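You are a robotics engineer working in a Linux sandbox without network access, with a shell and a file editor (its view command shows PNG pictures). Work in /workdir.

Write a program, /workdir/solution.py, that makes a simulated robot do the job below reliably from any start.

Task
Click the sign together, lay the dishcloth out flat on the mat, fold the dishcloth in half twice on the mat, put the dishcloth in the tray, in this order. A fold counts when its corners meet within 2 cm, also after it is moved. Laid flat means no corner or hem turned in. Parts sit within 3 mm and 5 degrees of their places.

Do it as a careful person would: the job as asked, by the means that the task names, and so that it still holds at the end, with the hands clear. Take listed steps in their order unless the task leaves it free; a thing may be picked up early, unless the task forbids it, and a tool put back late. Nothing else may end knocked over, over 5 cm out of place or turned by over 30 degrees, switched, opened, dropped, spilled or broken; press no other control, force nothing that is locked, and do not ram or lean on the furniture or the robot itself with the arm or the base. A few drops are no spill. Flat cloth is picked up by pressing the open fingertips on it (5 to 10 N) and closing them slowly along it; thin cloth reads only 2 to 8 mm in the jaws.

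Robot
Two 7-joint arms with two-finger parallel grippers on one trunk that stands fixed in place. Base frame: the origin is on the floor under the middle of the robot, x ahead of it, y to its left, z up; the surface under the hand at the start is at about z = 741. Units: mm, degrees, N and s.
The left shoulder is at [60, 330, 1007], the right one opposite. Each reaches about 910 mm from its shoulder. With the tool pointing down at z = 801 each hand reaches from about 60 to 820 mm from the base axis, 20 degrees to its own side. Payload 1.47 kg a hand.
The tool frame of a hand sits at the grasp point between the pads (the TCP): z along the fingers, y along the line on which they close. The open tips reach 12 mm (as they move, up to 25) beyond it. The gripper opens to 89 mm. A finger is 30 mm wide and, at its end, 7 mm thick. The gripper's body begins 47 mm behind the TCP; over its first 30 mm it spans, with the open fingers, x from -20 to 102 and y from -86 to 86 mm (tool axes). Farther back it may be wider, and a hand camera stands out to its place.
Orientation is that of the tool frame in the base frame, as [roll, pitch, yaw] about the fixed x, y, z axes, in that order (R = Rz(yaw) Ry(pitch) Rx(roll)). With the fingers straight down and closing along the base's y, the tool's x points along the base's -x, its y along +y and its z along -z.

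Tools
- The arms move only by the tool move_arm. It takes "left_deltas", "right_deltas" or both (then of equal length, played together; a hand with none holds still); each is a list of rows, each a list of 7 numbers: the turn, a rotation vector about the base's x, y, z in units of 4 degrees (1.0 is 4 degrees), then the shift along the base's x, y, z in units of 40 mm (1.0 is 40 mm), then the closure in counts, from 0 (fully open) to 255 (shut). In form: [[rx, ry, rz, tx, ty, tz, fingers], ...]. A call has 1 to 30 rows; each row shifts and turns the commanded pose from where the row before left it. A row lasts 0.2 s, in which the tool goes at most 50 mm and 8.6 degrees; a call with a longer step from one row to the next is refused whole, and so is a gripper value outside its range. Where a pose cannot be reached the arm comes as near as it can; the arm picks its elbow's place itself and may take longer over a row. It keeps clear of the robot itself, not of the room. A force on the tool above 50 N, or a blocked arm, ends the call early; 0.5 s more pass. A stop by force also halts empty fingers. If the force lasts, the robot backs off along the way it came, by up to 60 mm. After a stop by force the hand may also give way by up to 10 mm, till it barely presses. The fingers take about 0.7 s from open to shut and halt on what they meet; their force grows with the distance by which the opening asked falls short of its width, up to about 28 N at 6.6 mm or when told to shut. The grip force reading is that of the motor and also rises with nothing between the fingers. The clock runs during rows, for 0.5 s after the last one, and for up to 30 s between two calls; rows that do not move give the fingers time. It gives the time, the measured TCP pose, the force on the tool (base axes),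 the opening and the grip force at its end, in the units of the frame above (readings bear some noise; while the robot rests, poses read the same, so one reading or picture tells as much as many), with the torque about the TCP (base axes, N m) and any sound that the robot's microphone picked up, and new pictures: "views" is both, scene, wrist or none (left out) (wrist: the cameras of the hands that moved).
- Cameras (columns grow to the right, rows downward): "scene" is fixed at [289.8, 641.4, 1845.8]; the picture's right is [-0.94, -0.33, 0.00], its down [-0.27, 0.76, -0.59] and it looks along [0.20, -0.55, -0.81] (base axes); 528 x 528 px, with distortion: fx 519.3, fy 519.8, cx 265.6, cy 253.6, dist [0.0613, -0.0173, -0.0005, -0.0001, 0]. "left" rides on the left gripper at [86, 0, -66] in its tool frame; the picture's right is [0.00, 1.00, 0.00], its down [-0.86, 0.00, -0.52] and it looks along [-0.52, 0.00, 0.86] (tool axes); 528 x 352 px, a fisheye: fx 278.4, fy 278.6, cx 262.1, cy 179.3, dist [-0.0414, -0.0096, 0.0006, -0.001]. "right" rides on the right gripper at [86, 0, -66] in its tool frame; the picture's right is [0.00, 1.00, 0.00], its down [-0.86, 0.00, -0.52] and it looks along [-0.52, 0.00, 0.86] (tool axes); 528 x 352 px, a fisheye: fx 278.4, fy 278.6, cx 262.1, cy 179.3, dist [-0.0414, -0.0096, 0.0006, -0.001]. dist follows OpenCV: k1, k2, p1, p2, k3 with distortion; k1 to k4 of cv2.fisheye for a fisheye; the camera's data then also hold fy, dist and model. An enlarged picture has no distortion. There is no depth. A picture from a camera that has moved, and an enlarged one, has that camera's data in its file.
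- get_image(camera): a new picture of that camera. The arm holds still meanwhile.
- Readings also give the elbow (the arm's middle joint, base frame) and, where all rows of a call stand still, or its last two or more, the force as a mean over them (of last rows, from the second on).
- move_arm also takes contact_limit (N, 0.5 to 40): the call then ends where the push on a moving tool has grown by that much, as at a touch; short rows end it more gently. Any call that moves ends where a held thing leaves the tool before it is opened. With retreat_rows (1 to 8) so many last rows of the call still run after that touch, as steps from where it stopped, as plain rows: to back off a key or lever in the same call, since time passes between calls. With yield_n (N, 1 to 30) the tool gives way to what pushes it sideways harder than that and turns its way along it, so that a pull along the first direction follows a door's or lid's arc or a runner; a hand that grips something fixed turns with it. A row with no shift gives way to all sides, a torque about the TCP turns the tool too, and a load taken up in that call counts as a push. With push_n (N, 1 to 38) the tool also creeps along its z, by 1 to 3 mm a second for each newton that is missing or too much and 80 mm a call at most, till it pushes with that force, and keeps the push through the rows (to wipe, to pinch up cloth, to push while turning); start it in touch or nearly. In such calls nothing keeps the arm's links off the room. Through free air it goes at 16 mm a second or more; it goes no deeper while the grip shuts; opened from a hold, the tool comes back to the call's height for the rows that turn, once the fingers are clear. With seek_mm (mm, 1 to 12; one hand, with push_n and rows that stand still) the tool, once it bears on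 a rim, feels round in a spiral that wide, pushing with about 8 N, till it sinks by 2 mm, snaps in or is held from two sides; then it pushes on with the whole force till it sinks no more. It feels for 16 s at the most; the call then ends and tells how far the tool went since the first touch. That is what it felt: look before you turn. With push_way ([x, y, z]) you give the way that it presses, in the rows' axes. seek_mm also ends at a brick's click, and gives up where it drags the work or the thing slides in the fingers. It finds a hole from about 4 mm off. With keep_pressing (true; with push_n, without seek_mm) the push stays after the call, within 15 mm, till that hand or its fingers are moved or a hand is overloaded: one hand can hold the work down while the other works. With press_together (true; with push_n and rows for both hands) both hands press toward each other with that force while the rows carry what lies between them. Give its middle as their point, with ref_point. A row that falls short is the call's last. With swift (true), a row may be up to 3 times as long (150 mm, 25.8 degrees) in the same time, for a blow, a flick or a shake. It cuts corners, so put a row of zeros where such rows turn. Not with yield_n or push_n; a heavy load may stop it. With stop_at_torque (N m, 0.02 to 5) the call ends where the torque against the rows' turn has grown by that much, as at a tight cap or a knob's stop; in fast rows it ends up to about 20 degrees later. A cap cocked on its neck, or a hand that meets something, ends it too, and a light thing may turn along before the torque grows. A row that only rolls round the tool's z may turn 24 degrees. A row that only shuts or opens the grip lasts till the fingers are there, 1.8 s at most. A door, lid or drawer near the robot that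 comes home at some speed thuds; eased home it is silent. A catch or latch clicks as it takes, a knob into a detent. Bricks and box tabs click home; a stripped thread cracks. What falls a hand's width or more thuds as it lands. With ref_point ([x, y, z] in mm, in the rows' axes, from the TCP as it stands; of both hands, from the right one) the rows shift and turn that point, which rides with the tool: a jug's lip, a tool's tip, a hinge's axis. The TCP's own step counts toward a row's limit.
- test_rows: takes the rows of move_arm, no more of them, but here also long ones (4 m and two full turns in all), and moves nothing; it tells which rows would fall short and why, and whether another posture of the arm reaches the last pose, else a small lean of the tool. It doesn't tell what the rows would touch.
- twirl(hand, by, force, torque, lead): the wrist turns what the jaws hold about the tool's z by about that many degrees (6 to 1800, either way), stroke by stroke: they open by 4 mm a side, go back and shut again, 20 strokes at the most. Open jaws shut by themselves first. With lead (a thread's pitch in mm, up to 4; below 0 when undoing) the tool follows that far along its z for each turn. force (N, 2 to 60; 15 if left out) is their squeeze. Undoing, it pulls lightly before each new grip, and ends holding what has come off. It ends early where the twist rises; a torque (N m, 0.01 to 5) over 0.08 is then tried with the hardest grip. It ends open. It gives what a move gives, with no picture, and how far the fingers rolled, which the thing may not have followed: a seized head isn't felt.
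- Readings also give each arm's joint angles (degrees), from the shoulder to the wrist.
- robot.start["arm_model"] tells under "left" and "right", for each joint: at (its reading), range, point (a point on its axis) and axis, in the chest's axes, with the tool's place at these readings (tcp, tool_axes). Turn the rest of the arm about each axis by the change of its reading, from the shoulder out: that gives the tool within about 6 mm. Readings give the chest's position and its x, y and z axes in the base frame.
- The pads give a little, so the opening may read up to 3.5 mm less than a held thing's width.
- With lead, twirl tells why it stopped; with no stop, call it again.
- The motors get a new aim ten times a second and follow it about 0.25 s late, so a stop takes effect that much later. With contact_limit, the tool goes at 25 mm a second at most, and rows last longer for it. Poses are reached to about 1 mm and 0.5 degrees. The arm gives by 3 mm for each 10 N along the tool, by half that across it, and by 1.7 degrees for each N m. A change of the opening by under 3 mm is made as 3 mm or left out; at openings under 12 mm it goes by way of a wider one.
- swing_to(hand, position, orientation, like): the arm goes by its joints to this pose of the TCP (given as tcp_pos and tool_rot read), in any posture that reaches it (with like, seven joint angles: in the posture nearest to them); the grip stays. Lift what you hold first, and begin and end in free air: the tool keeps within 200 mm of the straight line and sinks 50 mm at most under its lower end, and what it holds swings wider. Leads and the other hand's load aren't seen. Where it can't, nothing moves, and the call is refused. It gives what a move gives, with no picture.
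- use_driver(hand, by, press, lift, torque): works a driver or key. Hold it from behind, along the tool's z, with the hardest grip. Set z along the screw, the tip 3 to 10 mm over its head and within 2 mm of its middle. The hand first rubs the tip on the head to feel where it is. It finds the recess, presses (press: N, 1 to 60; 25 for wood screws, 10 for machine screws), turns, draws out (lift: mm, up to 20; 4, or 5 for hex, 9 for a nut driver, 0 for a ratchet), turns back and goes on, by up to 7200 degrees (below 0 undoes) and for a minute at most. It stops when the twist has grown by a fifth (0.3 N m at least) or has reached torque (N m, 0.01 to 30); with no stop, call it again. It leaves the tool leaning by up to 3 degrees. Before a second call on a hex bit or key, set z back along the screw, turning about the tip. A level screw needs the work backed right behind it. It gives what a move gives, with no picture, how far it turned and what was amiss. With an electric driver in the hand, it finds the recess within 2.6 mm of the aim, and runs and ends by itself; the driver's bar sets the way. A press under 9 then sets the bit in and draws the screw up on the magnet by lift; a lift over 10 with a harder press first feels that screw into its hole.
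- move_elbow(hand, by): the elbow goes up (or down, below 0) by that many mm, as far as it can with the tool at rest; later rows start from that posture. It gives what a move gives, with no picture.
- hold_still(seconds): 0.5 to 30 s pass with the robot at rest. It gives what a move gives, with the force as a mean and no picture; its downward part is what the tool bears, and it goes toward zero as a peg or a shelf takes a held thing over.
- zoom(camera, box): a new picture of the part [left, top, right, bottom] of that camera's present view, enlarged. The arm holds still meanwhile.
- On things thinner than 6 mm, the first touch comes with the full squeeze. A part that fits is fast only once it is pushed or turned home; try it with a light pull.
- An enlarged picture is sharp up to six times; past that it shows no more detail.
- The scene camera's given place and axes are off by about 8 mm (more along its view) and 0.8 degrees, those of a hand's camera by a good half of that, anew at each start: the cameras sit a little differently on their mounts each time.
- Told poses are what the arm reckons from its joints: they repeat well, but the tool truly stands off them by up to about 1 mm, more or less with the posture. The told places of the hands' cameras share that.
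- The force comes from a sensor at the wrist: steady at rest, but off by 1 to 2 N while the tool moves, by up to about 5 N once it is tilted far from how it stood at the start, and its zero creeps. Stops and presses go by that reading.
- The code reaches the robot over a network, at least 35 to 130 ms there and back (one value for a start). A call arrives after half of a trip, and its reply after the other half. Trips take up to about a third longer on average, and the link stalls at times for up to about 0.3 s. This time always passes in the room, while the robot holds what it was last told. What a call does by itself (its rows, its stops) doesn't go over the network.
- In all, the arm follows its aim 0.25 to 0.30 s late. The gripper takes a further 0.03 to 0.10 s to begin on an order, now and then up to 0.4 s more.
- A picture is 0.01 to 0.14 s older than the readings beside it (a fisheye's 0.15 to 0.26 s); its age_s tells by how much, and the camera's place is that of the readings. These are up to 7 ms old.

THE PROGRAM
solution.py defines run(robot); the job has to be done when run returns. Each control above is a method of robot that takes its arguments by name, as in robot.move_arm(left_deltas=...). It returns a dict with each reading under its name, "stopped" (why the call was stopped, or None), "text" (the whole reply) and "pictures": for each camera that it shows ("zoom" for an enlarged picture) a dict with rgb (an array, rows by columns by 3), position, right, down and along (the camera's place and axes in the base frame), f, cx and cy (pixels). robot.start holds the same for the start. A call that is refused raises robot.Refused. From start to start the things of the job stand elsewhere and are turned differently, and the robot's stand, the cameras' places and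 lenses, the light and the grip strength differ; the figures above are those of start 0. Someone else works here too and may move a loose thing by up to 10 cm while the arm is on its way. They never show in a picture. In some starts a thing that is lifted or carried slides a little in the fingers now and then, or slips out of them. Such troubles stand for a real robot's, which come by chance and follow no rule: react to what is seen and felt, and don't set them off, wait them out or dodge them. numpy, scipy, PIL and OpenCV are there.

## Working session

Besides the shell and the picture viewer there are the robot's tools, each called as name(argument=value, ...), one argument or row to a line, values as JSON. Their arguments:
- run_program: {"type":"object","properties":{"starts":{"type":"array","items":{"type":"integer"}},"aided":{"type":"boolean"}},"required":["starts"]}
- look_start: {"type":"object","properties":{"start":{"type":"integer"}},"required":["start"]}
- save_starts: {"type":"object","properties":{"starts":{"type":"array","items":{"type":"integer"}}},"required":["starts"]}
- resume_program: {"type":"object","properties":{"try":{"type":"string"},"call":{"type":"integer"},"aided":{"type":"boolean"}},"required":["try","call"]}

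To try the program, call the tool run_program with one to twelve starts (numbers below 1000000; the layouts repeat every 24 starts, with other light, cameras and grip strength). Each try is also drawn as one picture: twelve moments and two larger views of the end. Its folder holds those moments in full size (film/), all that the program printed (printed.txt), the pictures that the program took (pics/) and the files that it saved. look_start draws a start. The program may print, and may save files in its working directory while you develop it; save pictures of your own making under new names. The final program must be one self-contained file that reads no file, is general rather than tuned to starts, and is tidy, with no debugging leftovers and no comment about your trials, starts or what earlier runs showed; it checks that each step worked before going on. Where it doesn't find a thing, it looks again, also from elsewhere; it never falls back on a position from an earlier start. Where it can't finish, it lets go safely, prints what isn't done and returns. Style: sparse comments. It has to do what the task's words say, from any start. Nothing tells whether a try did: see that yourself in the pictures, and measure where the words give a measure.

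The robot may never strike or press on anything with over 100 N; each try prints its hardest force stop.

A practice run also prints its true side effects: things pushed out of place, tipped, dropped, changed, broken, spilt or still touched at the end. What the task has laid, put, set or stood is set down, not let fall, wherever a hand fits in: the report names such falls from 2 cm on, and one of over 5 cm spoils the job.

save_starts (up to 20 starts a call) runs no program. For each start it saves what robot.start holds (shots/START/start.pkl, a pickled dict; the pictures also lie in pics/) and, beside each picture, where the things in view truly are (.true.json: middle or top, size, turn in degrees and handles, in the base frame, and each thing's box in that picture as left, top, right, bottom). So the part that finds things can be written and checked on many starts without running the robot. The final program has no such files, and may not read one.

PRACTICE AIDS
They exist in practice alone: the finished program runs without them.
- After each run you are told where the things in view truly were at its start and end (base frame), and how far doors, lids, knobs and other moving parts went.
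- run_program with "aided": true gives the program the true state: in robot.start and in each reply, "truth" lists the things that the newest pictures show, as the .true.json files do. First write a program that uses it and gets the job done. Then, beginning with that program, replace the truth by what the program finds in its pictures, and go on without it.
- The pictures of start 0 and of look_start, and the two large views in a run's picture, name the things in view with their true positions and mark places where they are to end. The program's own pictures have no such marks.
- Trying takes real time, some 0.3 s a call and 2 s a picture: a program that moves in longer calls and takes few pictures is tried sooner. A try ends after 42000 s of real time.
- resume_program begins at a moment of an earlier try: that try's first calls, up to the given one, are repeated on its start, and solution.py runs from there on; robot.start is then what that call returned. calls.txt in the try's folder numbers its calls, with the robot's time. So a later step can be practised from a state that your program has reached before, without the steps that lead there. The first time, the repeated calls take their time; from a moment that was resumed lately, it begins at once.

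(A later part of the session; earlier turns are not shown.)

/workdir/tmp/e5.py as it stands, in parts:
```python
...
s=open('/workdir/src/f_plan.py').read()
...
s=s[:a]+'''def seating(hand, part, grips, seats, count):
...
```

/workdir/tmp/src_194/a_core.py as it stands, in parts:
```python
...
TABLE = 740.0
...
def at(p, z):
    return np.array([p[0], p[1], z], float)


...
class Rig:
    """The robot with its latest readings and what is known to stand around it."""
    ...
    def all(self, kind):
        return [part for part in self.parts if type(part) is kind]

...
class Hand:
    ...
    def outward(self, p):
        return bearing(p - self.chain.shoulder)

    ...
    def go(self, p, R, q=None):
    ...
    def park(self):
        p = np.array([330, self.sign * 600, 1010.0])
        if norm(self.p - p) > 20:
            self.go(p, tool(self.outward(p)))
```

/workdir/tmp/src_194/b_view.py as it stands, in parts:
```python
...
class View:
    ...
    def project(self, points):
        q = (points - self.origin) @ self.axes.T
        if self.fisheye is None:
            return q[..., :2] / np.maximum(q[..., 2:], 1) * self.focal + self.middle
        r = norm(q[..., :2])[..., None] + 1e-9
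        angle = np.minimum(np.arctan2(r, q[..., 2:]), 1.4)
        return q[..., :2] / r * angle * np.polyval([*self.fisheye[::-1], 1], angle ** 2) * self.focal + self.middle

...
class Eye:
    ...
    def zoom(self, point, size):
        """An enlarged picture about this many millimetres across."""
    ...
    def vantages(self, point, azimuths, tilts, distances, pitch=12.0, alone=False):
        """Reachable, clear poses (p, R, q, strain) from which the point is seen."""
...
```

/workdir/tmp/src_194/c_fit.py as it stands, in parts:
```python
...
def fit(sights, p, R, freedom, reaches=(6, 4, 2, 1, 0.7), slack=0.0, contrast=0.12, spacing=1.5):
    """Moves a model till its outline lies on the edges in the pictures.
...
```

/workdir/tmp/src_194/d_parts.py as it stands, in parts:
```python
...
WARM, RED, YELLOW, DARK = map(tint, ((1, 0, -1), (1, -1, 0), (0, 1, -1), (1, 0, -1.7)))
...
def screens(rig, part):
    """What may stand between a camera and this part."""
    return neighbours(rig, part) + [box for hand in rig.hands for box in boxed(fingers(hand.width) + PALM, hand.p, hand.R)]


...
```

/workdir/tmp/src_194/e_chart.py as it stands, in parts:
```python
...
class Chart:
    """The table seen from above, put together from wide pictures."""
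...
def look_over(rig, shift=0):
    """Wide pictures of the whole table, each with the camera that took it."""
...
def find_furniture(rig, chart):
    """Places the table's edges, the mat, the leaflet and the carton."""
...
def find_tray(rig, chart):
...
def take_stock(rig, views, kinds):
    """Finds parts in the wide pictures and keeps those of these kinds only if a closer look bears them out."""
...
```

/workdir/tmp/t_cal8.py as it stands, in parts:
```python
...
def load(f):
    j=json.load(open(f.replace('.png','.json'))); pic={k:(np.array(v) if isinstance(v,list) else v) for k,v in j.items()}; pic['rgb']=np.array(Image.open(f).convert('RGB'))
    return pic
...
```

```bash
cd /workdir; python3 tmp/t_cal8.py 194_start274 715,50,740 8 15; sed -i 's/^v=least_squares.*/for w in (4,1):\n    r=least_squares(lambda v:np.r_[misses(v).ravel()\/.4,v[:3]\/4\/w,v[3:6]\/.4\/w,v[8]\/.5],np.zeros(10),loss="linear"); print("lin",w,r.x,misses(r.x).std(),r.status,r.nfev)\nr=least_squares(lambda v:np.r_[misses(v).ravel()\/.4,v[:3]\/4,v[3:6]\/.4,v[8]\/.5],np.zeros(10),loss="soft_l1"); v=r.x; print(r.status,r.nfev,r.message,r.cost)/' tmp/t_cal8.py; python3 tmp/t_cal8.py 194_start271 615,50,740 1 8 | tail -11;  python3 tmp/t_cal8.py 194_start274 715,50,740 8 15 | tail -11
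```

```text
073_zoom.png sup 0.96 [-0.07 -4.04  5.09] [-1.22 -0.37  0.45] f 736.8 [269.1 448.6] cam [ 716. -102.  950.] along [ 0.    0.41 -0.91]
077_zoom.png sup 0.98 [ 0.54 -1.39  5.07] [-0.05 -0.33  0.15] f 580.3 [265.5 425.5] cam [715.  65. 954.] along [ 0.   -0.28 -0.96]
080_zoom.png sup 1.00 [-1.63 -1.55  5.3 ] [-0.74 -0.98  0.3 ] f 736.8 [265.8 449.7] cam [680. -12. 990.] along [ 0.04  0.06 -1.  ]
084_zoom.png sup 0.88 [-0.69 -1.39  4.3 ] [-0.4  -0.01  0.31] f 586.2 [261.1 422.4] cam [729.  58. 955.] along [-0.24 -0.14 -0.96]
087_zoom.png sup 0.86 [-3.63 -0.2   2.34] [0.28 0.47 0.67] f 585.9 [264.1 422. ] cam [607. -13. 914.] along [ 0.35  0.2  -0.92]
093_zoom.png sup 0.87 [-1.44 -1.63  4.5 ] [ 0.16 -0.45  0.09] f 584.7 [264.1 423.4] cam [729.  43. 954.] along [-0.24  0.14 -0.96]
097_zoom.png sup 0.91 [-4.29  0.86  3.32] [-0.    0.59  0.08] f 735.3 [262.3 451.3] cam [583. 125. 951.] along [ 0.35 -0.2  -0.92]
[-1.   -3.52  3.8  -0.81  0.07  0.4  -1.12 -0.1   0.38 -0.43] 0.8642498460473557
[-0.26  0.27] [0.32 0.37]
[-0.33 -1.23] [0.09 0.14]
[0.7  0.42] [0.24 0.26]
[-0.11 -0.12] [0.15 0.1 ]
[ 2.6  -0.09] [0.31 0.23]
[-0.34  0.75] [0.16 0.12]
[ 0.02 -0.27] [0.31 0.16]
lin 4 [-4.28 -5.8  -6.9  -0.71  0.11 -0.71 -0.31 -1.22 -0.27  0.12] 1.0856365431606159 2 9
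lin 1 [-4.19 -5.62 -6.87 -0.68  0.09 -0.64 -0.29 -1.21 -0.26  0.06] 1.0858904572590946 2 9
2 13 `ftol` termination condition is satisfied. 213.47365180266797
[-2.84 -4.13 -6.97 -0.32 -0.2  -0.85 -0.1  -0.92 -0.15  0.46] 1.1372495419450623
[-0.14 -0.56] [0.24 0.43]
[ 1.04 -0.01] [0.19 0.09]
[-2.66 -0.03] [0.42 0.16]
[0.12 0.06] [0.07 0.07]
[-2.97  0.13] [0.25 0.29]
[0.25 0.07] [0.22 0.08]
[0.52 0.28] [0.57 0.67]
lin 4 [-0.41 -2.02  3.77 -0.45 -0.05  0.27 -1.03 -0.1   0.52 -0.16] 0.833892621171014 2 7
lin 1 [-0.43 -1.91  3.76 -0.38 -0.05  0.15 -1.03 -0.11  0.52 -0.02] 0.8340780780979832 2 7
2 13 `ftol` termination condition is satisfied. 157.1866515232586
[-1.   -3.52  3.8  -0.81  0.07  0.4  -1.12 -0.1   0.38 -0.43] 0.8642498460473557
[-0.26  0.27] [0.32 0.37]
[-0.33 -1.23] [0.09 0.14]
[0.7  0.42] [0.24 0.26]
[-0.11 -0.12] [0.15 0.1 ]
[ 2.6  -0.09] [0.31 0.23]
[-0.34  0.75] [0.16 0.12]
[ 0.02 -0.27] [0.31 0.16]
```

```bash
cd /workdir; for r in "1 8" "9 16" "17 24"; do python3 tmp/t_cal8.py 194_start271 615,50,740 $r | grep -v -E "^lin|ftol"; done; sed -n 22,62p runs/194_start271/calls.txt; grep -n "def settle" -A12 src/a_core.py
```

```text
037_zoom.png sup 0.87 [-4.86 -6.42 -5.59] [ 0.01 -0.01 -0.13] f 736.8 [262.5 449.7] cam [652. 108. 990.] along [-0.03 -0.06 -1.  ]
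040_zoom.png sup 0.96 [-0.33 -6.27 -6.56] [-0.32 -0.46 -0.16] f 736.8 [265.8 449.7] cam [ 621.   26. 1000.] along [-0.02  0.28 -0.96]
045_zoom.png sup 0.97 [ 7.11 -4.91 -0.23] [ 0.09 -0.02 -0.3 ] f 585.0 [267.1 424.9] cam [493.  38. 914.] along [ 0.41  0.02 -0.91]
049_zoom.png sup 0.95 [ 4.24 -4.61 -6.31] [-0.18 -0.54 -0.2 ] f 737.8 [265.8 446.7] cam [ 636.   36. 1000.] along [-0.24  0.12 -0.96]
057_zoom.png sup 0.99 [  0.9  -10.52  -2.05] [ 0.1  -0.02 -0.33] f 737.8 [265.8 448.2] cam [537. 173. 951.] along [ 0.22 -0.34 -0.91]
065_zoom.png sup 0.99 [ 5.45  1.09 -5.56] [ 0.39 -0.84 -0.16] f 736.8 [265.8 449.7] cam [635.  54. 999.] along [-0.23 -0.15 -0.96]
069_zoom.png sup 1.00 [4.6  4.36 0.74] [ 0.28 -1.01 -0.34] f 585.9 [264.1 422. ] cam [563. -68. 914.] along [ 0.18  0.36 -0.91]
[-2.84 -4.13 -6.97 -0.32 -0.2  -0.85 -0.1  -0.92 -0.15  0.46] 1.1372495419450623
[-0.14 -0.56] [0.24 0.43]
[ 1.04 -0.01] [0.19 0.09]
[-2.66 -0.03] [0.42 0.16]
[0.12 0.06] [0.07 0.07]
[-2.97  0.13] [0.25 0.29]
[0.25 0.07] [0.22 0.08]
[0.52 0.28] [0.57 0.67]
104_zoom.png sup 0.87 [-4.99 -6.56 -5.72] [-0.15  0.01 -0.08] f 736.8 [262.5 449.7] cam [651. 108. 990.] along [-0.03 -0.06 -1.  ]
107_zoom.png sup 0.96 [-0.59 -6.17 -6.53] [-0.35 -0.42 -0.16] f 736.8 [265.8 448.2] cam [620.  26. 999.] along [-0.01  0.28 -0.96]
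112_zoom.png sup 0.95 [ 6.76 -5.16 -0.02] [ 0.02 -0.02 -0.36] f 586.2 [267.1 422.4] cam [493.  38. 913.] along [ 0.41  0.02 -0.91]
115_zoom.png sup 0.97 [ 4.33 -4.46 -5.99] [-0.12 -0.67 -0.18] f 736.8 [265.8 449.7] cam [636.  36. 999.] along [-0.25  0.13 -0.96]
121_zoom.png sup 0.98 [  0.85 -10.42  -1.94] [ 0.07 -0.14 -0.3 ] f 730.8 [260.8 450.4] cam [536. 173. 949.] along [ 0.22 -0.34 -0.91]
128_zoom.png sup 0.97 [ 5.49  1.04 -5.65] [ 0.56 -0.91 -0.19] f 736.8 [265.8 449.7] cam [ 635.   55. 1000.] along [-0.23 -0.15 -0.96]
131_zoom.png sup 0.99 [4.61 4.27 0.49] [ 0.25 -0.95 -0.36] f 585.9 [264.1 422. ] cam [562. -67. 914.] along [ 0.18  0.36 -0.91]
[-2.22 -4.62 -6.8  -0.42 -0.34 -0.88 -0.1  -0.89 -0.16  0.48] 1.1524562109807344
[-0.18 -0.39] [0.25 0.45]
[ 0.77 -0.11] [0.16 0.08]
[-2.89 -0.08] [0.54 0.17]
[0.26 0.12] [0.07 0.11]
[-2.96  0.18] [0.28 0.3 ]
[0.19 0.06] [0.19 0.07]
[0.51 0.17] [0.65 0.56]
163_zoom.png sup 0.86 [-4.58 -6.57 -5.42] [ 0.03 -0.02 -0.1 ] f 736.8 [262.5 449.7] cam [653. 108. 990.] along [-0.03 -0.06 -1.  ]
167_zoom.png sup 0.96 [-0.51 -6.25 -6.25] [-0.45 -0.38 -0.15] f 737.8 [265.8 446.7] cam [621.  26. 999.] along [-0.01  0.28 -0.96]
171_zoom.png sup 0.95 [ 6.99 -4.91  0.16] [ 0.08 -0.02 -0.32] f 586.2 [261.1 422.4] cam [494.  38. 914.] along [ 0.41  0.02 -0.91]
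174_zoom.png sup 0.95 [ 4.46 -4.47 -6.41] [-0.15 -0.67 -0.2 ] f 736.8 [262.5 449.7] cam [636.  36. 999.] along [-0.25  0.13 -0.96]
180_zoom.png sup 0.97 [  1.   -10.35  -2.13] [ 0.11 -0.11 -0.32] f 737.8 [262.5 446.5] cam [537. 173. 950.] along [ 0.22 -0.34 -0.91]
186_zoom.png sup 0.98 [ 5.49  1.04 -5.64] [ 0.38 -0.72 -0.17] f 732.2 [267.4 447.5] cam [635.  55. 999.] along [-0.23 -0.15 -0.96]
190_zoom.png sup 0.99 [4.77 4.28 0.5 ] [ 0.32 -0.98 -0.33] f 585.9 [264.1 422. ] cam [563. -68. 914.] along [ 0.18  0.36 -0.91]
[-3.19 -4.46 -6.94 -0.38 -0.11 -0.99  0.05 -1.   -0.27  0.57] 1.1161100368589763
[-0.1  -0.39] [0.22 0.4 ]
[ 0.56 -0.06] [0.17 0.08]
[-2.68  0.06] [0.56 0.23]
[0.19 0.11] [0.09 0.09]
[-3.02  0.02] [0.3  0.22]
[0.26 0.05] [0.2  0.07]
[0.46 0.2 ] [0.6  0.69]
22 32.2 s hold_still
23 32.2 s get_image
24 45.3 s swing_to
25 47.6 s swing_to
26 49.0 s hold_still
27 49.0 s get_image
28 49.3 s zoom
29 53.4 s swing_to
30 54.8 s hold_still
31 54.9 s zoom
32 56.5 s swing_to
33 58.0 s hold_still
34 58.1 s zoom
35 60.0 s swing_to
36 61.8 s swing_to
37 63.2 s hold_still
38 63.3 s zoom
39 65.9 s swing_to
40 67.2 s hold_still
41 67.3 s zoom
42 69.2 s swing_to
43 70.9 s swing_to
44 73.4 s swing_to
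45 74.4 s swing_to
46 75.9 s hold_still
47 76.1 s zoom
48 77.2 s swing_to
49 79.2 s swing_to
50 81.2 s swing_to
51 82.2 s swing_to
52 83.6 s hold_still
53 83.7 s zoom
54 86.4 s swing_to
55 87.7 s hold_still
56 87.8 s zoom
57 90.2 s swing_to
58 92.5 s swing_to
59 93.9 s hold_still
60 93.9 s get_image
61 95.8 s swing_to
62 97.1 s hold_still
238:    def settle(self):
239-        """Pictures lag behind the readings, so they only count once the arms have come to rest."""
240-        if not self.settled:
241-            self.call("hold_still", seconds=0.8)
242-
243-    def play(self, tracks, **options):
244-        """Runs (position, orientation, opening) rows for each hand; None keeps a value. Returns why it stopped."""
245-        for first in range(0, len(next(iter(tracks.values()))), 30):
246-            before = {hand: (hand.aim_p, hand.aim_R) for hand in tracks}
247-            rows = {hand.side + "_deltas": [hand.row(*pose) for pose in track[first:first + 30]]
248-                    for hand, track in tracks.items()}
249-            try:
250-                stopped = self.call("move_arm", views="none", **rows, **options)["stopped"]
```

```bash
cd /workdir; for a in "267 665,-50" "268 665,-50" "269 665,50" "270 665,150" "272 665,100" "273 665,-50" "275 665,150" "276 665,50" "265 715,100" "290 715,0"; do set -- $a; for r in "1 8" "8 15"; do echo -n "$1 $r "; python3 tmp/t_cal8.py 194_start$1 $2,740 $r | grep -A1 ftol | tail -1; done; done
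```

```text
267 1 8 [-1.58  0.64 -5.09  0.05  0.47  0.09 -0.31 -0.24 -0.13  0.09] 0.125704346004097
267 8 15 [-2.22 -1.1   2.34  0.12  0.47  0.3  -0.34  0.75  0.66 -0.05] 0.14293899497156456
268 1 8 [-2.36 -1.99 14.09 -0.23  0.11  0.03  0.31 -0.55 -0.19 -0.17] 0.1451002290643342
268 8 15 [ 1.26 -2.79 -3.79 -0.09  0.29  0.1  -0.14  0.35  0.24  0.03] 0.1380375460425745
269 1 8 [ 6.17 -0.05 -4.38  0.35 -0.03 -0.01  0.08  0.07 -1.15  0.36] 0.21982406181177955
269 8 15 [-1.28 -4.08  0.42  0.1   0.45 -0.14  0.15  0.31  0.58  0.05] 0.1567962745938724
270 1 8 [ 2.53  1.19  2.04 -0.02  0.43 -0.04 -0.81  0.04 -0.5  -0.08] 0.21604073161822862
270 8 15 [-7.99  2.32  4.87 -0.35 -0.24 -0.12 -0.74 -1.32  0.86  0.14] 0.31546567917170537
272 1 8 [-1.32  3.02 -3.01 -0.2   0.24 -0.56  0.43  0.22 -0.73  0.25] 0.1077488417420921
272 8 15 [-4.14  1.58  2.63 -0.57  0.2  -0.11 -0.34  0.29  0.62 -0.14] 0.19880838075159596
273 1 8 [ 5.8   1.04 -1.54  0.29 -0.18  0.16  0.21  0.66 -0.92  0.14] 0.2193831007446605
273 8 15 [ 4.31  0.24  3.17  0.18 -0.51  0.04  0.31 -0.51  0.7  -0.18] 0.15665578837267222
275 1 8 [-1.78  1.33 -2.3  -0.   -0.07 -0.25  0.13 -0.57 -0.31  0.45] 0.10448122400615904
275 8 15 [-1.21 -1.89  2.28 -0.35 -0.41 -0.17  1.04 -0.65  0.81 -0.19] 0.16901523539026433
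276 1 8 [ 1.17  3.57 -1.85  0.23 -0.51 -0.4  -0.6  -0.29 -0.24  0.44] 0.13699386204041217
276 8 15 [ 2.94  5.62  1.49 -0.15  0.08  0.24 -0.32 -1.14  1.29 -0.09] 0.26145774667856264
265 1 8 [-2.66  2.13  1.64 -0.21  0.28 -0.22  0.59 -0.18 -0.47  0.3 ] 0.1577432043769753
265 8 15 [ 3.2   1.11 -4.58 -0.05  0.74  0.01  0.49  0.99  0.81 -0.25] 0.29758426524945586
290 1 8 [ 0.01  5.06  1.23  1.14  0.77  0.35  0.8  -0.86  0.57  0.52] 0.657754418383945
290 8 15 [-1.18  0.21  2.8  -0.13 -0.   -0.63 -0.68 -0.44  0.65 -0.02] 0.34282108860388205
```

```bash
cd /workdir; ls -d runs/187_* runs/178_* | head -30; ls runs/187_start253/pics | head -3; ls runs/178_start229/pics | head -3; cat dev/e70.py; sed -n 80,153p src/dbg.py | cut -c1-260
```

```text
runs/178_start229
runs/178_start230
runs/178_start231
runs/178_start232
runs/178_start233
runs/178_start234
runs/178_start235
runs/178_start236
runs/178_start237
runs/178_start238
runs/178_start239
runs/178_start240
runs/187_start253
runs/187_start254
runs/187_start255
runs/187_start256
runs/187_start257
runs/187_start258
runs/187_start259
runs/187_start260
runs/187_start261
runs/187_start262
runs/187_start263
runs/187_start264
000_left.json
000_left.png
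000_right.json
000_left.json
000_left.png
000_right.json

    return ok
def corners_true(rig,fresh=False):
    if fresh: rig.call('get_image',camera='scene')
    t=truth(rig,'dishcloth',False)
    return np.array(t[0]['own_corners'])[ORDER or [0,1,2,3]] if t else np.zeros((4,3))
def spread(C): return max(norm(a-c) for a in C for c in C)
def fmt(a): return str(np.round(a).astype(int).tolist()).replace(' ','')
ORDER=[]
def report(rig,cloth,tag):
    C=corners_true(rig,True); M=rig.mat[0]; head='%s m%.2f a%.2f yaw %.0f'%(tag,cloth.match,cloth.area/cloth.size.prod(),cloth.yaw)
    if not C.any(): return dbg(head)
    dbg2(tag,fmt(C-M))
    if tag in ('open','cover'):
        C0=np.array(truth(rig,'dishcloth',False)[0]['own_corners']); ORDER[:]=[int(((C0-C0.mean(0))@d).argmax()) for d in ((-1,-1,0),(-1,1,0),(1,1,0),(1,-1,0))]
        err=max(min(norm(c[:2]-k[:2]) for k in cloth.corners) for c in C)
        return dbg(head,'at',fmt((cloth.p-M)[:2]),'warp %.0f err %.0f'%(cloth.warp,err),'w',fmt(cloth.widths))
    v=cloth.R[:,0]*np.sign(cloth.R[1,0]); u=np.cross(v,Z)*CFG['way']
    if tag=='strip': dbg('shear',fmt([(cloth.edge(0,s,45,15)-cloth.edge(0,s,-45,15))*141/90 for s in (1,-1)]))
    if tag=='strip': return dbg(head,'B-T left,right',fmt((C[0]-C[1])@np.array([u,v]).T),fmt((C[3]-C[2])@np.array([u,v]).T))
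    dbg(head,fmt((C[[0,2,3]]-C[1])@np.array([u,v,Z]).T),'SPREAD %.0f'%spread(C))
def hung(rig,tag,u):
    C=corners_true(rig,True); w=[float(h.width) for h in rig.hands if h.opening==0]
    if not C.any(): return dbg(tag,w)
    if spread(C)>200: return dbg(tag,fmt((C[0]-C[1])@np.array([u,-Z]).T),fmt((C[3]-C[2])@np.array([u,-Z]).T),w)
    u=u*np.sign((truth(rig,'dishcloth',False)[0]['centre']-C.mean(0))@u); dbg(tag,fmt((C[[0,2,3]]-C[1])@np.array([u,-Z]).T),'S%.0f'%spread(C),w)
def recall(robot):
    p=[t for t in robot.start['truth'] if t['name']=='dishcloth'][0]['centre']
    for n in range(24):
        for f in __import__('glob').glob('/workdir/shots/%d/pics/*.true.json'%n):
            j=__import__('json').load(open(f)); j=j if isinstance(j,list) else next(v for v in j.values() if isinstance(v,list))
            if any(t['name']=='dishcloth' and norm(np.subtract(t['centre'],p))<2.5 for t in j):
                rig=restore(robot,sorted(__import__('glob').glob('/workdir/states/%d.pkl'%(72+n)))[0]); fake_sign(rig); rig.layout=72+n; return rig
def keep(rig,name='state.pkl'):
    pickle.dump(dict(tray=(rig.tray.centre,rig.tray.R,rig.tray.half*2),mat=rig.mat,low=rig.low,high=rig.high,fixtures={k:[(b.centre,b.R,b.half*2) for b in v] for k,v in rig.fixtures.items()},parts=[(q.name,q.pose) for q in rig.parts],mounts=[h.eye.mount for h 
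def restore(robot,path):
    st=pickle.load(open(path,'rb')); rig=Rig(robot); rig.mat,rig.low,rig.high=st['mat'],st['low'],st['high']
    rig.fixtures={k:[Box(*b) for b in v] for k,v in st['fixtures'].items()}
    if len(rig.fixtures['tray'])==1: rig.tray=rig.fixtures['tray'][0]
    else: rig.tray=Box(*st['tray'])
    rig.fixtures['tray']=walls(rig.tray)
    rig.parts=[{'foot':Foot,'post':Post,'frame':Frame,'card':Card,'clip':Clip}[n](*pose) for n,pose in st['parts']]
    for h,m in zip(rig.hands,st['mounts']): h.eye.mount,h.eye.landmark=m,at(rig.parts[0].p,TABLE)
    return rig
def fake_sign(rig):
    f=rig.all(Foot)[0]; rig.fixtures['sign']=[Box(f.p+Z*85,f.R,(96,22,170))]
CFG=dict(orun=8,sk=0,a=70,up=1,Hs=130,ln=-22,film=0,snap=0,hd=0,iron=8,w0=45,pn=6,bite=25,sh=3.5,zb=7,d1=10,pull=0,way=-1,H=105,dx=72,gx=65,px=530,al=12,v=12,so=-3)
def peek(rig,tag,zoom=None):
    C=corners_true(rig,True); dbg(tag,fmt(C-rig.mat[0]),'spread %.0f'%spread(C) if spread(C)<100 else '')
    return C
def shot(rig,tag):
    if not CFG['pics']: return
    peek(rig,tag); pic=LOG[-1]['pictures']['scene']; v=View(pic,Z,np.eye(3),0); u=v.project(at(rig.mat[0],800)); u=np.clip(u,110,418)
    rig.call('zoom',camera='scene',box=[int(k) for k in (*(u-110),*(u+110))])
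def trace(rig,tag,way,second):
    if second or not CFG['trace']: return
    C=corners_true(rig,True); a,b=rig.left.p,rig.right.p; u=unit(at(a-b,0)); d=(C-(a+b)/2)@u
    dbg2(tag,'hem %.1f'%d.mean(),fmt(d)); CFG.setdefault('hems',[]).append(round(d.mean(),1))
def scene_box(rig,P,hw):
    pic=[r for r in LOG if 'scene' in (r.get('pictures') or {})][-1]['pictures']['scene']; u=np.clip(View(pic,Z,np.eye(3),0).project(P),hw,528-hw)
    return [int(k) for k in (*(u-hw),*(u+hw))]
def laid(rig,tag,u,v):
    C=corners_true(rig,True)
    if not C.any(): return dbg(tag)
    dbg(tag,fmt((C[[0,2,3]]-C[1])@np.array([u,v,Z]).T),'y%.0f'%(C[1]-rig.mat[0])[1])
def QUIETLY(f,*a):
    global QUIET
    q,QUIET=QUIET,True; f(*a); QUIET=q
def sign_report(rig):
    T=rig.call('get_image',camera='scene').get('truth') or []
    f=[t for t in T if t['name']=='sign foot']
    if f: dbg('SIGN',*[t['name'].split()[-1]+fmt(np.subtract(t['centre'],at(f[0]['centre'],0))) for t in T if t['name'] in ('sign post','card frame','offer card','header clip')])
def where(rig,tag):
    C=corners_true(rig,True); dbg2(tag,fmt(C),fmt(rig.right.p),'%.0f'%bearing(rig.right.R[:,1]),fmt(rig.right.force))
    if CFG.get('st'): rig.call('get_image',camera='right')
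```

```bash
cd /workdir; cat src/a_core.py
```

```text
"""Click the price sign together, then lay out, fold twice and put away the dishcloth."""
import collections
import contextlib
import copy
import functools
import itertools
import re

import cv2
import numpy as np
from scipy.optimize import least_squares
from scipy.spatial.transform import Rotation

X, Y, Z = np.eye(3)
TABLE = 740.0
MAT = 741.0
DOWN = [0, 0, -1]


class Failed(Exception):
    """A step did not work."""


class Hopeless(Exception):
    """Trying again will not help."""


# ---------------------------------------------------------------- geometry

def unit(v):
    v = np.asarray(v, float)
    return v / np.linalg.norm(v, axis=-1, keepdims=True)


def norm(v):
    return np.linalg.norm(v, axis=-1)


def sin(deg):
    return np.sin(np.radians(deg))


def cos(deg):
    return np.cos(np.radians(deg))


def wrap(deg, period=360):
    return (deg + period / 2) % period - period / 2


def heading(deg):
    return np.array([cos(deg), sin(deg), 0.0])


def bearing(v):
    return np.degrees(np.arctan2(v[1], v[0]))


def at(p, z):
    return np.array([p[0], p[1], z], float)


def turn(axis, deg):
    return Rotation.from_rotvec(unit(axis) * np.radians(deg)).as_matrix()


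def turn_between(R0, R1):
    return Rotation.from_matrix(R1 @ R0.T).as_rotvec(degrees=True)


def tool(azimuth, tilt=0.0, roll=0.0):
    """Fingers down, camera side toward the azimuth; a positive tilt points them to that side."""
    return turn(Z, azimuth) @ turn(Y, -tilt) @ turn(X, roll) @ np.diag([1.0, -1.0, -1.0])


def tip(width):
    """How far the fingertips reach beyond the TCP at this opening."""
    return 12 + 13 * np.sqrt(max(0.0, 1 - (width / 89) ** 2))


def ramp(n):
    return np.arange(1, n + 1) / n


def polyline(points, step):
    points = np.array(points, float)
    s = np.r_[0, np.cumsum(norm(np.diff(points, axis=0)))]
    marks = ramp(int(np.ceil(s[-1] / step))) * s[-1]
    return np.stack([np.interp(marks, s, column) for column in points.T], 1)


class Box:
    def __init__(self, centre, R, size):
        self.centre, self.R, self.half = np.array(centre, float), R, np.array(size, float) / 2

    def lattice(self):
        return block(*np.outer(self.half, np.linspace(-1, 1, 7))) @ self.R.T + self.centre

    def distance(self, points):
        d = np.abs((points - self.centre) @ self.R) - self.half
        return norm(np.maximum(d, 0)) + np.minimum(d.max(-1), 0)

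    def hides(self, origin, points, margin):
        start, ways = (origin - self.centre) @ self.R, (points - origin) @ self.R + 1e-9
        a, b = (-self.half - margin - start) / ways, (self.half + margin - start) / ways
        enter, leave = np.minimum(a, b).max(-1), np.maximum(a, b).min(-1)
        return (enter < leave) & (enter < 1) & (enter > 0)


def boxed(pieces, p, R):
    return [Box(p + R @ (piece.min(0) + piece.max(0)) / 2, R, np.ptp(piece, axis=0)) for piece in pieces]


def balls_in(low, high, radius):
    """Spheres (x, y, z, r) that line the inside of a box."""
    low, high = np.array(low) + radius, np.array(high) - radius
    axes = [np.linspace(a, b, 1 + int(np.ceil(abs(b - a) / (1.6 * radius) - 1e-6))) for a, b in zip(low, high)]
    return np.array([(*p, radius) for p in itertools.product(*axes)])


@functools.lru_cache(None)
def hand_shape(width):
    w, t = width / 2, tip(width)
    linkage = [(x, w + y, t - z, 10) for x in (-4, 4) for y, z in ((10, 46), (22, 55), (34, 64), (42 - w / 5, 68 + w / 4))]
    finger = np.vstack([balls_in((-15, w, t - 14), (15, w + 7, t), 3.5),
                        balls_in((-15, w, t - 44), (15, w + 14, t - 13), 7), linkage])
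    body = np.vstack([balls_in((-24, -51, -75), (24, 51, -46), 12),
                      balls_in((-36, -52, -175), (36, 52, -70), 26),
                      balls_in((-54, -18, -122), (-30, 18, -80), 12),
                      balls_in((76, -20, -102), (110, 20, -60), 14),
                      [(45, 0, -115, 12), (65, 0, -103, 12), (0, 0, -200, 44), (0, 0, -245, 48)]])
    return np.vstack([finger, finger * [1, -1, 1, 1], body])


# ---------------------------------------------------------------- kinematics

class Chain:
    """Batched kinematics of one arm, from the model that the robot tells."""

    def __init__(self, start, side):
        model = start["arm_model"][side]
        origin, axes = np.array(start["chest position"]), np.array(start["chest axes"])
        self.zero, self.limits = np.array(model["at"]), np.array(model["range"])
        self.points = np.array(model["point"]) @ axes + origin
        self.axes = unit(np.array(model["axis"]) @ axes)
        self.tcp = np.array(model["tcp"]) @ axes + origin
        self.frame = Rotation.from_matrix((np.array(model["tool_axes"]) @ axes).T).as_matrix()
        self.skew = np.array([np.cross(np.eye(3), a) for a in self.axes])
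        self.shoulder, self.balked = self.points[0], np.empty((0, 7))

    def forward(self, q):
        d = np.radians(q - self.zero)[..., None, None]
        turns = np.eye(3) + np.sin(d) * self.skew + (1 - np.cos(d)) * (self.skew @ self.skew)
        R, t = np.tile(np.eye(3), (len(q), 1, 1)), np.zeros((len(q), 3))
        points, axes = np.empty((2, len(q), 7, 3))
        for i in range(7):
            points[:, i], axes[:, i] = R @ self.points[i] + t, R @ self.axes[i]
            R = R @ turns[:, i]
            t = points[:, i] - R @ self.points[i]
        return R @ self.tcp + t, R @ self.frame, points, axes

    def linearise(self, q, p, R):
        p0, R0, points, axes = self.forward(q)
        error = np.c_[p - p0, 200 * Rotation.from_matrix(R @ R0.swapaxes(1, 2)).as_rotvec()]
        return error, np.concatenate([np.cross(axes, p0[:, None] - points), 200 * axes], 2)

    def solve(self, p, R, q, relax=30):
        """Joint angles and a strain figure (above 10: out of reach) for each pose, starting from q."""
        weight = np.array([0, 0, 60, 0, 20, 0, 3.0])
        for i in range(relax + 12):
            error, Jt = self.linearise(q, p, R)
            error *= np.minimum(1, 120 / (norm(error) + 1e-9))[:, None]
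            pull = weight * (i < relax)
            step = np.linalg.solve(Jt @ Jt.swapaxes(1, 2) + np.diag(pull + 40),
                                   Jt @ error[..., None] - (pull * np.radians(q))[..., None])[..., 0]
            q = np.clip(q + np.clip(np.degrees(step), -20, 20), self.limits[:, 0] + 3, self.limits[:, 1] - 3)
        error, Jt = self.linearise(q, p, R)
        margin = np.minimum(q - self.limits[:, 0], self.limits[:, 1] - q)
        agility = np.linalg.svd(Jt, compute_uv=False)[:, -1]
        strain = ((q[:, 2] / 50) ** 2 + (q[:, 4] / 70) ** 2 + (q[:, 6] / 170) ** 2
                  + (np.maximum(0, 25 - margin) ** 2).sum(1) / 80
                  + (np.maximum(0, 50 - q[:, 3]) / 9) ** 2 + (np.maximum(0, 50 - agility) / 18) ** 2
                  + 5 * (np.abs(q[:, None] - self.balked).max(2) < 10).sum(1))
        return q, strain + np.where(norm(error) > 1, 100 + norm(error), 0)

    def postures(self, p, R):
        """The most relaxed posture, elbow up, for each pose."""
        p, R = np.reshape(p, (-1, 3)), np.reshape(R, (-1, 3, 3))
        out = p - 240 * R[:, :, 2] - self.shoulder
        base = np.degrees(np.arctan2(out[:, 1], out[:, 0])) * self.axes[0, 2].round()
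        seeds = np.array([(0, 10, 0, 105, q5, q6, q7) for q5, q6 in ((0, 60), (0, -40), (50, 40), (-50, 40))
                          for q7 in (-110, 0, 110)], float)
        q = np.tile(seeds, (len(p), 1))
        q[:, 0] = np.repeat(base, len(seeds))
        q, strain = self.solve(np.repeat(p, len(seeds), 0), np.repeat(R, len(seeds), 0), q)
        best = strain.reshape(len(p), -1).argmin(1) + np.arange(len(p)) * len(seeds)
        return q[best], strain[best]

    def links(self, q):
        """Spheres along the base, the upper arm and the cranked forearm."""
        points, axes = self.forward(q)[2:]
        shoulder, elbow, wrist = points[:, 1], points[:, 3], points[:, 4]
        crank = wrist - axes[:, 4] * ((wrist - elbow) * axes[:, 4]).sum(1, keepdims=True) * 0.7
        balls = [np.c_[a + (b - a) * t, np.full(len(q), radius)] for a, b, radius, count
                 in ((shoulder - Z * 200, shoulder, 76.0, 2), (shoulder, elbow, 66.0, 4), (elbow, crank, 58.0, 2), (crank, wrist, 52.0, 4))
                 for t in ramp(count)]
        return np.stack(balls, 1)


# ---------------------------------------------------------------- motion

class Rig:
    """The robot with its latest readings and what is known to stand around it."""

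    def __init__(self, robot):
        self.robot, self.reading, self.settled, self.rows_played = robot, robot.start, False, 0
        self.fixtures, self.parts = {"unseen": [Box((950, 0, TABLE + 130), np.eye(3), (460, 1400, 260))]}, []
        self.trunk = Box((-35, 0, 1100), np.eye(3), (140, 340, 720))
        self.mat, self.tray, self.low, self.high, self.doubted, self.dragged = None, None, None, None, [], []
        self.strayed, self.uncovered, self.clicks, self.fumbles = False, False, 0, 0
        self.left, self.right = self.hands = Hand(self, "left"), Hand(self, "right")

    def call(self, control, **arguments):
        try:
            reply = getattr(self.robot, control)(**arguments)
        except self.robot.Refused as why:
            raise Failed(f"{control} was refused: {why}") from None
        if "left_tcp_pos" in reply:
            self.reading, self.settled = reply, control == "hold_still"
        self.clicks += "snap" in reply["text"]
        return reply

    disturbed = property(lambda self: self.strayed or self.uncovered or any(part.fumbled > 1 for part in self.parts))

    def all(self, kind):
        return [part for part in self.parts if type(part) is kind]

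    def settle(self):
        """Pictures lag behind the readings, so they only count once the arms have come to rest."""
        if not self.settled:
            self.call("hold_still", seconds=0.8)

    def play(self, tracks, **options):
        """Runs (position, orientation, opening) rows for each hand; None keeps a value. Returns why it stopped."""
        for first in range(0, len(next(iter(tracks.values()))), 30):
            before = {hand: (hand.aim_p, hand.aim_R) for hand in tracks}
            rows = {hand.side + "_deltas": [hand.row(*pose) for pose in track[first:first + 30]]
                    for hand, track in tracks.items()}
            try:
                stopped = self.call("move_arm", views="none", **rows, **options)["stopped"]
            except Failed:
                for hand, aim in before.items():
                    hand.aim_p, hand.aim_R = aim
                raise
            self.rows_played = first + next((int(n) for n in re.findall(r"in row (\d+)", stopped or "")), 30)
            for hand in tracks:
                if stopped or "push_n" in options:
                    hand.aim_p = hand.p
                if stopped and norm(turn_between(hand.R, hand.aim_R)) > 1.5:
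                    hand.aim_R = hand.R
            if stopped:
                return stopped
        return None

    def clearance(self, balls, ignore=(), floor=True):
        """Least gap between each set of spheres and the room."""
        gap = balls[..., 2] - TABLE if floor else np.full(balls.shape[:-1], 999.0)
        loose = [part.boxes() for part in self.parts if part not in ignore and not part.holder]
        for box in itertools.chain([self.trunk], *self.fixtures.values(), *loose):
            gap = np.minimum(gap, box.distance(balls[..., :3]))
        return (gap - balls[..., 3]).min(-1)


class Hand:
    def __init__(self, rig, side):
        self.rig, self.side = rig, side
        self.sign = 1 if side == "left" else -1
        self.chain = Chain(rig.robot.start, side)
        self.aim_p, self.aim_R = self.p, self.R
        self.opening = 0.0 if self.read("finger_force") > 10 else float(self.width)
        self.held, self.squeezed = None, 0.0
        self.eye = Eye(self)

    def read(self, name):
        return np.array(self.rig.reading[f"{self.side}_{name}"], float)

    p = property(lambda self: self.read("tcp_pos"))
    R = property(lambda self: Rotation.from_euler("xyz", self.read("tool_rot"), degrees=True).as_matrix())
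    q = property(lambda self: self.read("joint angles"))
    width = property(lambda self: self.read("gripper_width"))
    force = property(lambda self: self.read("ft_force"))
    torque = property(lambda self: self.read("wrist_torque"))
    other = property(lambda self: self.rig.right if self.sign > 0 else self.rig.left)

    def outward(self, p):
        return bearing(p - self.chain.shoulder)

    def row(self, p, R, opening):
        p = self.aim_p if p is None else np.array(p, float)
        R = self.aim_R if R is None else R
        self.opening = self.opening if opening is None else float(opening)
        row = [*turn_between(self.aim_R, R) / 4, *(p - self.aim_p) / 40, np.clip(255 * (1 - self.opening / 89), 0, 255)]
        self.aim_p, self.aim_R = p, R
        return [float(v) for v in row]

    def play(self, track, **options):
        return self.rig.play({self: track}, **options)

    def line(self, p=None, R=None, opening=None, step=25.0, rows=None):
        p = self.aim_p if p is None else np.array(p, float)
        spin = np.zeros(3) if R is None else turn_between(self.aim_R, R)
        rows = rows or int(max(1, np.ceil(norm(p - self.aim_p) / step), np.ceil(norm(spin) / 6)))
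        return [(self.aim_p + (p - self.aim_p) * t,
                 Rotation.from_rotvec(spin * t, degrees=True).as_matrix() @ self.aim_R, opening) for t in ramp(rows)]

    def move(self, p=None, R=None, opening=None, step=25.0, rest=0):
        """A straight move through free air, which has to arrive; it sinks slowly, since a stop takes effect late."""
        p, R = self.aim_p if p is None else p, self.aim_R if R is None else R
        step = min(step, 8 / max(0.01, -unit(p - self.aim_p + 1e-9)[2]))
        for _ in range(2):
            stopped = self.play(self.line(p, R, opening, step) + [(None, None, None)] * rest)
            if stopped:
                break
            if norm(self.p - p) < 3 and norm(turn_between(self.R, R)) < 2:
                return
            self.aim_p, self.aim_R = self.p, self.R
        raise Failed(f"the {self.side} hand did not arrive: {stopped or 'out of reach'}")

    def grip(self, opening):
        if opening != self.opening:
            self.play([(None, None, opening)] + [(None, None, None)] * (2 if opening == 0 else 0))

    def shape(self, p, R, opening):
        balls = np.vstack([hand_shape(round(float(opening))), *([self.held.balls()] if self.held else [])])
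        centres = np.einsum("nij,kj->nki", np.reshape(R, (-1, 3, 3)), balls[:, :3]) + np.reshape(p, (-1, 1, 3))
        return np.concatenate([centres, np.broadcast_to(balls[:, 3:], (*centres.shape[:2], 1))], 2)

    def body(self, q, opening):
        p, R = self.chain.forward(q)[:2]
        return np.concatenate([self.shape(p, R, opening), self.chain.links(q)], 1)

    def room(self, q, opening, ignore=(), alone=False):
        """Least gap to the room and, unless that is going to make way, to the other arm in each posture."""
        mine = self.body(q, opening)
        if alone:
            return self.rig.clearance(mine, ignore)
        theirs = self.other.body(self.other.q[None], self.other.width)[0]
        large, theirs = mine[:, mine[0, :, 3] > 10], theirs[theirs[:, 3] > 10]
        apart = norm(large[:, :, None, :3] - theirs[:, :3]) - large[:, :, None, 3] - theirs[:, 3]
        return np.minimum(self.rig.clearance(mine, ignore), apart.min((1, 2)) - 30)

    def routes(self, goal):
        """Ways to the goal in joint space: straight, with the arm raised, with the base turning apart, and by detours."""
        start, base = self.q, np.arange(7) == 0
        ups = [np.array([0, -lift, 0, fold, 0, 0, 0.0]) for lift, fold in ((12, 0), (20, 15), (32, 20), (45, 35))]
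        detours = (start + goal) / 2 + np.random.default_rng(0).normal(size=(80, 7)) * np.linspace(12, 40, 80)[:, None]
        vias = [[start + up, goal + up] for up in ups] + [[via] for via in (np.where(base, start, goal), np.where(base, goal, start), *detours)]
        return [[start, goal]] + [[start, *np.clip(via, *(self.chain.limits + [6, -6]).T), goal] for via in vias]

    def route(self, goal):
        """The first way that keeps well clear, or else the clearest."""
        ends, best = self.room(np.array([self.q, goal]), self.width).min(), (-np.inf, None)
        for i, via in enumerate(self.routes(goal)):
            gap = self.room(polyline(via, 4), self.width).min()
            if gap > best[0]:
                best = gap, via
            if best[0] > min(30 if i < 4 else 15, ends - 2):
                break
        if best[0] < min(6, ends - 2):
            dbg2('route', self.q.round(), goal.round(), self.other.q.round(), best[0], ends)  #dbg
            raise Failed(f"no clear way for the {self.side} arm")
        return best[1]

    def swing(self, q):
        """Goes to a posture along the joints' straight line, in parts that the robot takes as given."""
        start = self.q
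        p = self.chain.forward(start + (q - start) * np.linspace(0, 1, 13)[:, None])[0]
        bulge = norm(p - np.linspace(p[0], p[-1], 13)).max()
        if bulge > 120 or p[:, 2].min() < min(p[0, 2], p[-1, 2]) - 30:
            self.swing((start + q) / 2)
            return self.swing(q)
        p, R = (v[0] for v in self.chain.forward(q[None])[:2])
        try:
            stopped = self.rig.call("swing_to", hand=self.side, position=p.tolist(), like=q.tolist(),
                                    orientation=Rotation.from_matrix(R).as_euler("xyz", degrees=True).tolist())["stopped"]
        except Failed:
            if np.abs(q - start).max() < 25:
                raise
            self.swing((start + q) / 2)
            return self.swing(q)
        self.aim_p, self.aim_R = (self.p, self.R) if stopped else (p, R)
        if stopped:
            raise Failed(f"the {self.side} arm was stopped: {stopped}")

    def go(self, p, R, q=None):
        if q is None:
            (q,), (strain,) = self.chain.postures(p, R)
            if strain > 100:
                raise Failed(f"the {self.side} arm cannot reach {np.round(p)}")
        if np.abs(q - self.q).max() < 12 and self.room(polyline([self.q, q + 1e-3], 3), self.width).min() > 10:
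            return self.move(p, R)
        try:
            for posture in self.route(q)[1:]:
                self.swing(posture)
        except Failed:
            self.chain.balked = np.vstack([self.chain.balked, q])
            raise

    def home_in(self, p, R):
        """Corrects for the play in the joints."""
        self.move(p, R, step=10, rest=2)
        if norm(self.p - p) > 0.4:
            self.move(self.aim_p + p - self.p, rest=2)

    def park(self):
        p = np.array([330, self.sign * 600, 1010.0])
        if norm(self.p - p) > 20:
            self.go(p, tool(self.outward(p)))
```

```bash
cd /workdir; cat > tmp/feet.py <<'P'
import json,glob
F={}
for n in range(24):
    for f in glob.glob('/workdir/shots/%d/pics/*.true.json'%n):
        j=json.load(open(f)); j=j if isinstance(j,list) else next(v for v in j.values() if isinstance(v,list))
        for t in j:
            if t['name']=='mat': F[n]=(round(t['top'][0]+225),round(t['top'][1]+100))
if __name__=='__main__':
    import sys; print('%d,%d'%F[int(sys.argv[1])%24])
P
for d in runs/178_start* runs/187_start*; do s=${d##*start}; (f=$(python3 tmp/feet.py $s); o="$s"; for r in "1 8" "8 15"; do o="$o $(python3 tmp/t_cal8.py ${d#runs/} $f,740 $r | grep -A1 ftol | tail -1 | cut -c1-70)"; done; echo "$o") & done; wait
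```

```text
263 [ 1.12 -3.61 -6.46 -0.04 -0.16 -0.04  0.33  0.99  0.05  0.11] 0.259505 [ 2.16  4.5  -3.85  0.35  0.09 -0.4   0.19  0.35  0.6   0.29] 0.175099
264 [ 0.19  1.39 -3.71  0.26 -0.01 -0.14 -0.47 -0.27 -0.2  -0.06] 0.186266 [-2.58 -3.23 -0.77 -0.63 -0.16  0.12 -0.94 -0.4   0.54 -0.25] 0.320342
262 [ 2.34  0.52 -3.85  0.69  0.39 -0.09 -0.09  0.1  -0.44  0.34] 0.178965 [-1.86  0.13  0.36 -0.14  0.54 -0.07 -0.4  -0.27  0.07 -0.12] 0.228199
240 [ 1.65  1.31 -8.75 -0.09  0.06  0.73  0.25 -0.6  -0.51 -0.58] 0.188077 [ 0.39  2.01  2.81  0.23 -0.22 -0.41  0.33  0.09  0.98  0.12] 0.190822
234 [-2.58  1.35  6.08  0.21 -0.12 -0.29  0.81 -0.37 -0.14  0.46] 0.203660 [ 2.64  4.24  3.15  0.29 -0.08 -0.22  1.25 -0.34  0.33 -0.02] 0.172675
239  [-2.15 -2.88 -4.71 -0.04  0.36 -0.16  0.27 -0.08  0.42  0.18] 0.156361
253 [ 6.08 -1.99 -1.53  0.51  0.19 -0.4   0.56  0.48 -0.24  0.49] 0.199981 [-2.33  7.03  3.03  1.13 -0.28  0.05 -0.21 -1.33 -0.01  0.28] 0.379396
230  [ 0.47 -0.17  3.06 -0.38  0.43  0.35 -0.   -0.47  0.55 -0.19] 0.202823
235 [-5.17 -3.65  5.29  0.03  0.33  0.23  0.12 -0.59 -0.39 -0.  ] 0.133872 [-0.13  4.78  2.95  0.26  0.15 -0.07  0.42  0.08  0.9   0.11] 0.167272
231 [-0.06 -1.76 -2.18  0.25 -0.35 -0.02  0.29  0.28 -0.56  0.31] 0.183251 [-0.63 -1.63 -0.61  0.04  0.2  -0.08  0.1  -0.16  0.44 -0.25] 0.210818
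257 [-1.67 -3.5   6.96 -0.41  0.3  -0.48  0.3   0.22 -1.17 -0.26] 0.324082 [-1.74 -1.2  -4.27 -0.01  0.17  0.02 -0.22 -0.11  0.71 -0.07] 0.191441
260 [-7.82  1.75  3.89 -0.52  0.13  0.28 -0.26 -0.49 -0.35 -0.13] 0.225876 [-0.94 -5.21 -1.65 -0.72  0.2  -0.13  1.47 -1.21  0.75 -0.5 ] 0.209487
232 [-2.75 -1.05  6.25 -0.51 -0.   -0.32  0.13 -0.16 -0.32 -0.28] 0.234169 [-2.71 -5.66  0.53  0.2  -0.44 -0.96  0.26  1.75  1.11  0.6 ] 0.321761
238 [-2.08  1.49  1.47  0.29  0.15 -0.03 -0.19  0.11 -0.47  0.41] 0.182342 [-5.61 -0.87  8.1  -0.65  0.13  0.05 -0.51  0.08  0.47 -0.06] 0.193795
237 [-1.65  1.78  2.63  0.13  0.49 -0.24  0.62  0.34 -0.33  0.03] 0.150273 [-3.21  0.58  1.48  0.16  0.14 -0.02  0.16 -0.23  0.69 -0.17] 0.180914
254 [-1.79 -1.11  0.43  0.    0.05  0.74  0.52 -0.4  -1.6  -0.59] 0.369372 [ 2.15  0.27  1.55 -0.51  0.13  0.25 -0.31  0.69  0.41  0.08] 0.222798
233 [ 0.07  1.2   6.28  0.31  0.41 -0.14  0.7   0.01  0.11  0.15] 0.189444 [-1.92 -3.78  0.09 -0.03  0.36 -0.27  0.93  0.61  0.57 -0.14] 0.192262
255 [-4.    1.74  0.09  0.4  -0.21 -0.27  0.33 -0.46 -0.29  0.52] 0.181086 [-4.41 -1.62 -0.92  0.27 -0.31 -0.02 -0.73  0.96  0.11 -0.39] 0.172139
258 [-10.95  -4.25   5.16  -0.46   0.19  -0.14  -0.32  -0.79  -0.19   0.08 [ 1.64 -4.22 -8.15  0.01  0.46  0.14  0.08 -0.36  0.96 -0.05] 0.167936
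256 [-5.41  0.45 -2.05  0.75  0.02 -0.28  1.24  0.01  0.15 -0.22] 0.210207 [-1.5   0.19 -0.49 -0.12  0.27 -0.52  0.27  1.59  1.02  0.74] 0.231937
261 [-3.26 -4.46  7.8   0.48 -0.11 -0.12  0.27 -0.88 -0.63  0.27] 0.221874 [-4.84  8.94 -2.61  0.76  0.49 -0.29  1.03 -0.4   0.23  0.06] 0.223726
236 [-3.22  5.77 -6.21  0.7   0.7  -0.12  1.   -1.03 -0.44  0.58] 0.433687 [ 2.41  4.13 -3.83 -0.02 -0.26 -0.23 -0.67 -0.   -0.08  0.1 ] 0.209316
259 [ 1.43 -1.07 -4.68 -0.12  0.19 -0.3  -0.12 -0.6  -0.2   0.  ] 0.199130 [ 2.91 -1.8  -5.27 -0.11  0.13 -0.03 -0.19  0.73  0.45 -0.01] 0.161403
229 [-0.14 -3.47  3.22 -0.4   0.47 -0.01  0.62  0.47 -0.46 -0.03] 0.235762 [-7.38 -2.38 11.23 -0.48  0.17  0.24  0.55 -0.31  0.76 -0.44] 0.279706
```

```bash
cd /workdir; cat mk.sh; cat > dev/e80.py <<'P'

def run(robot):
    rig=Rig(robot)
    views=look_over(rig); chart=Chart(list(views)); find_furniture(rig,chart); find_tray(rig,chart); take_stock(rig,list(views),[Foot])
    foot=rig.all(Foot)[0]; out=[]
    for hand in rig.hands:
        eye,p,R=hand.eye,at(foot.p,TABLE),foot.R
        hand.other.park()
        spots=eye.vantages(p,hand.outward(p)+np.arange(-90,91,30),(15,35,55),(215,260))
        for spot in sorted(spots,key=lambda s:s[2][6]):
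            try: hand.go(*spot[:3])
            except Failed: continue
            view=eye.zoom(p,165)
            p1,R1,sup=fit([(view,WARM(view),screens(rig,foot),[foot.face])],p,R,(8,8,8,2,2,3),(16,12,8,5,3,2,1,.6,.4),spacing=2)
            out.append(dict(side=hand.side,q=hand.q,p=hand.p,R=hand.R,pic={**view.picture,'rgb':np.zeros((2,2,3))},size=view.size,sup=sup,corners=view.project(foot.face@R1.T+p1)))
    pickle.dump(dict(out=out,foot=foot.pose,start={k:v for k,v in robot.start.items() if k!='pictures'}),open('cal.pkl','wb'))
P
./mk.sh e80
```

```text
#!/bin/bash
cd /workdir; cat src/[a-z]_*.py src/dbg.py dev/$1.py > solution.py
```

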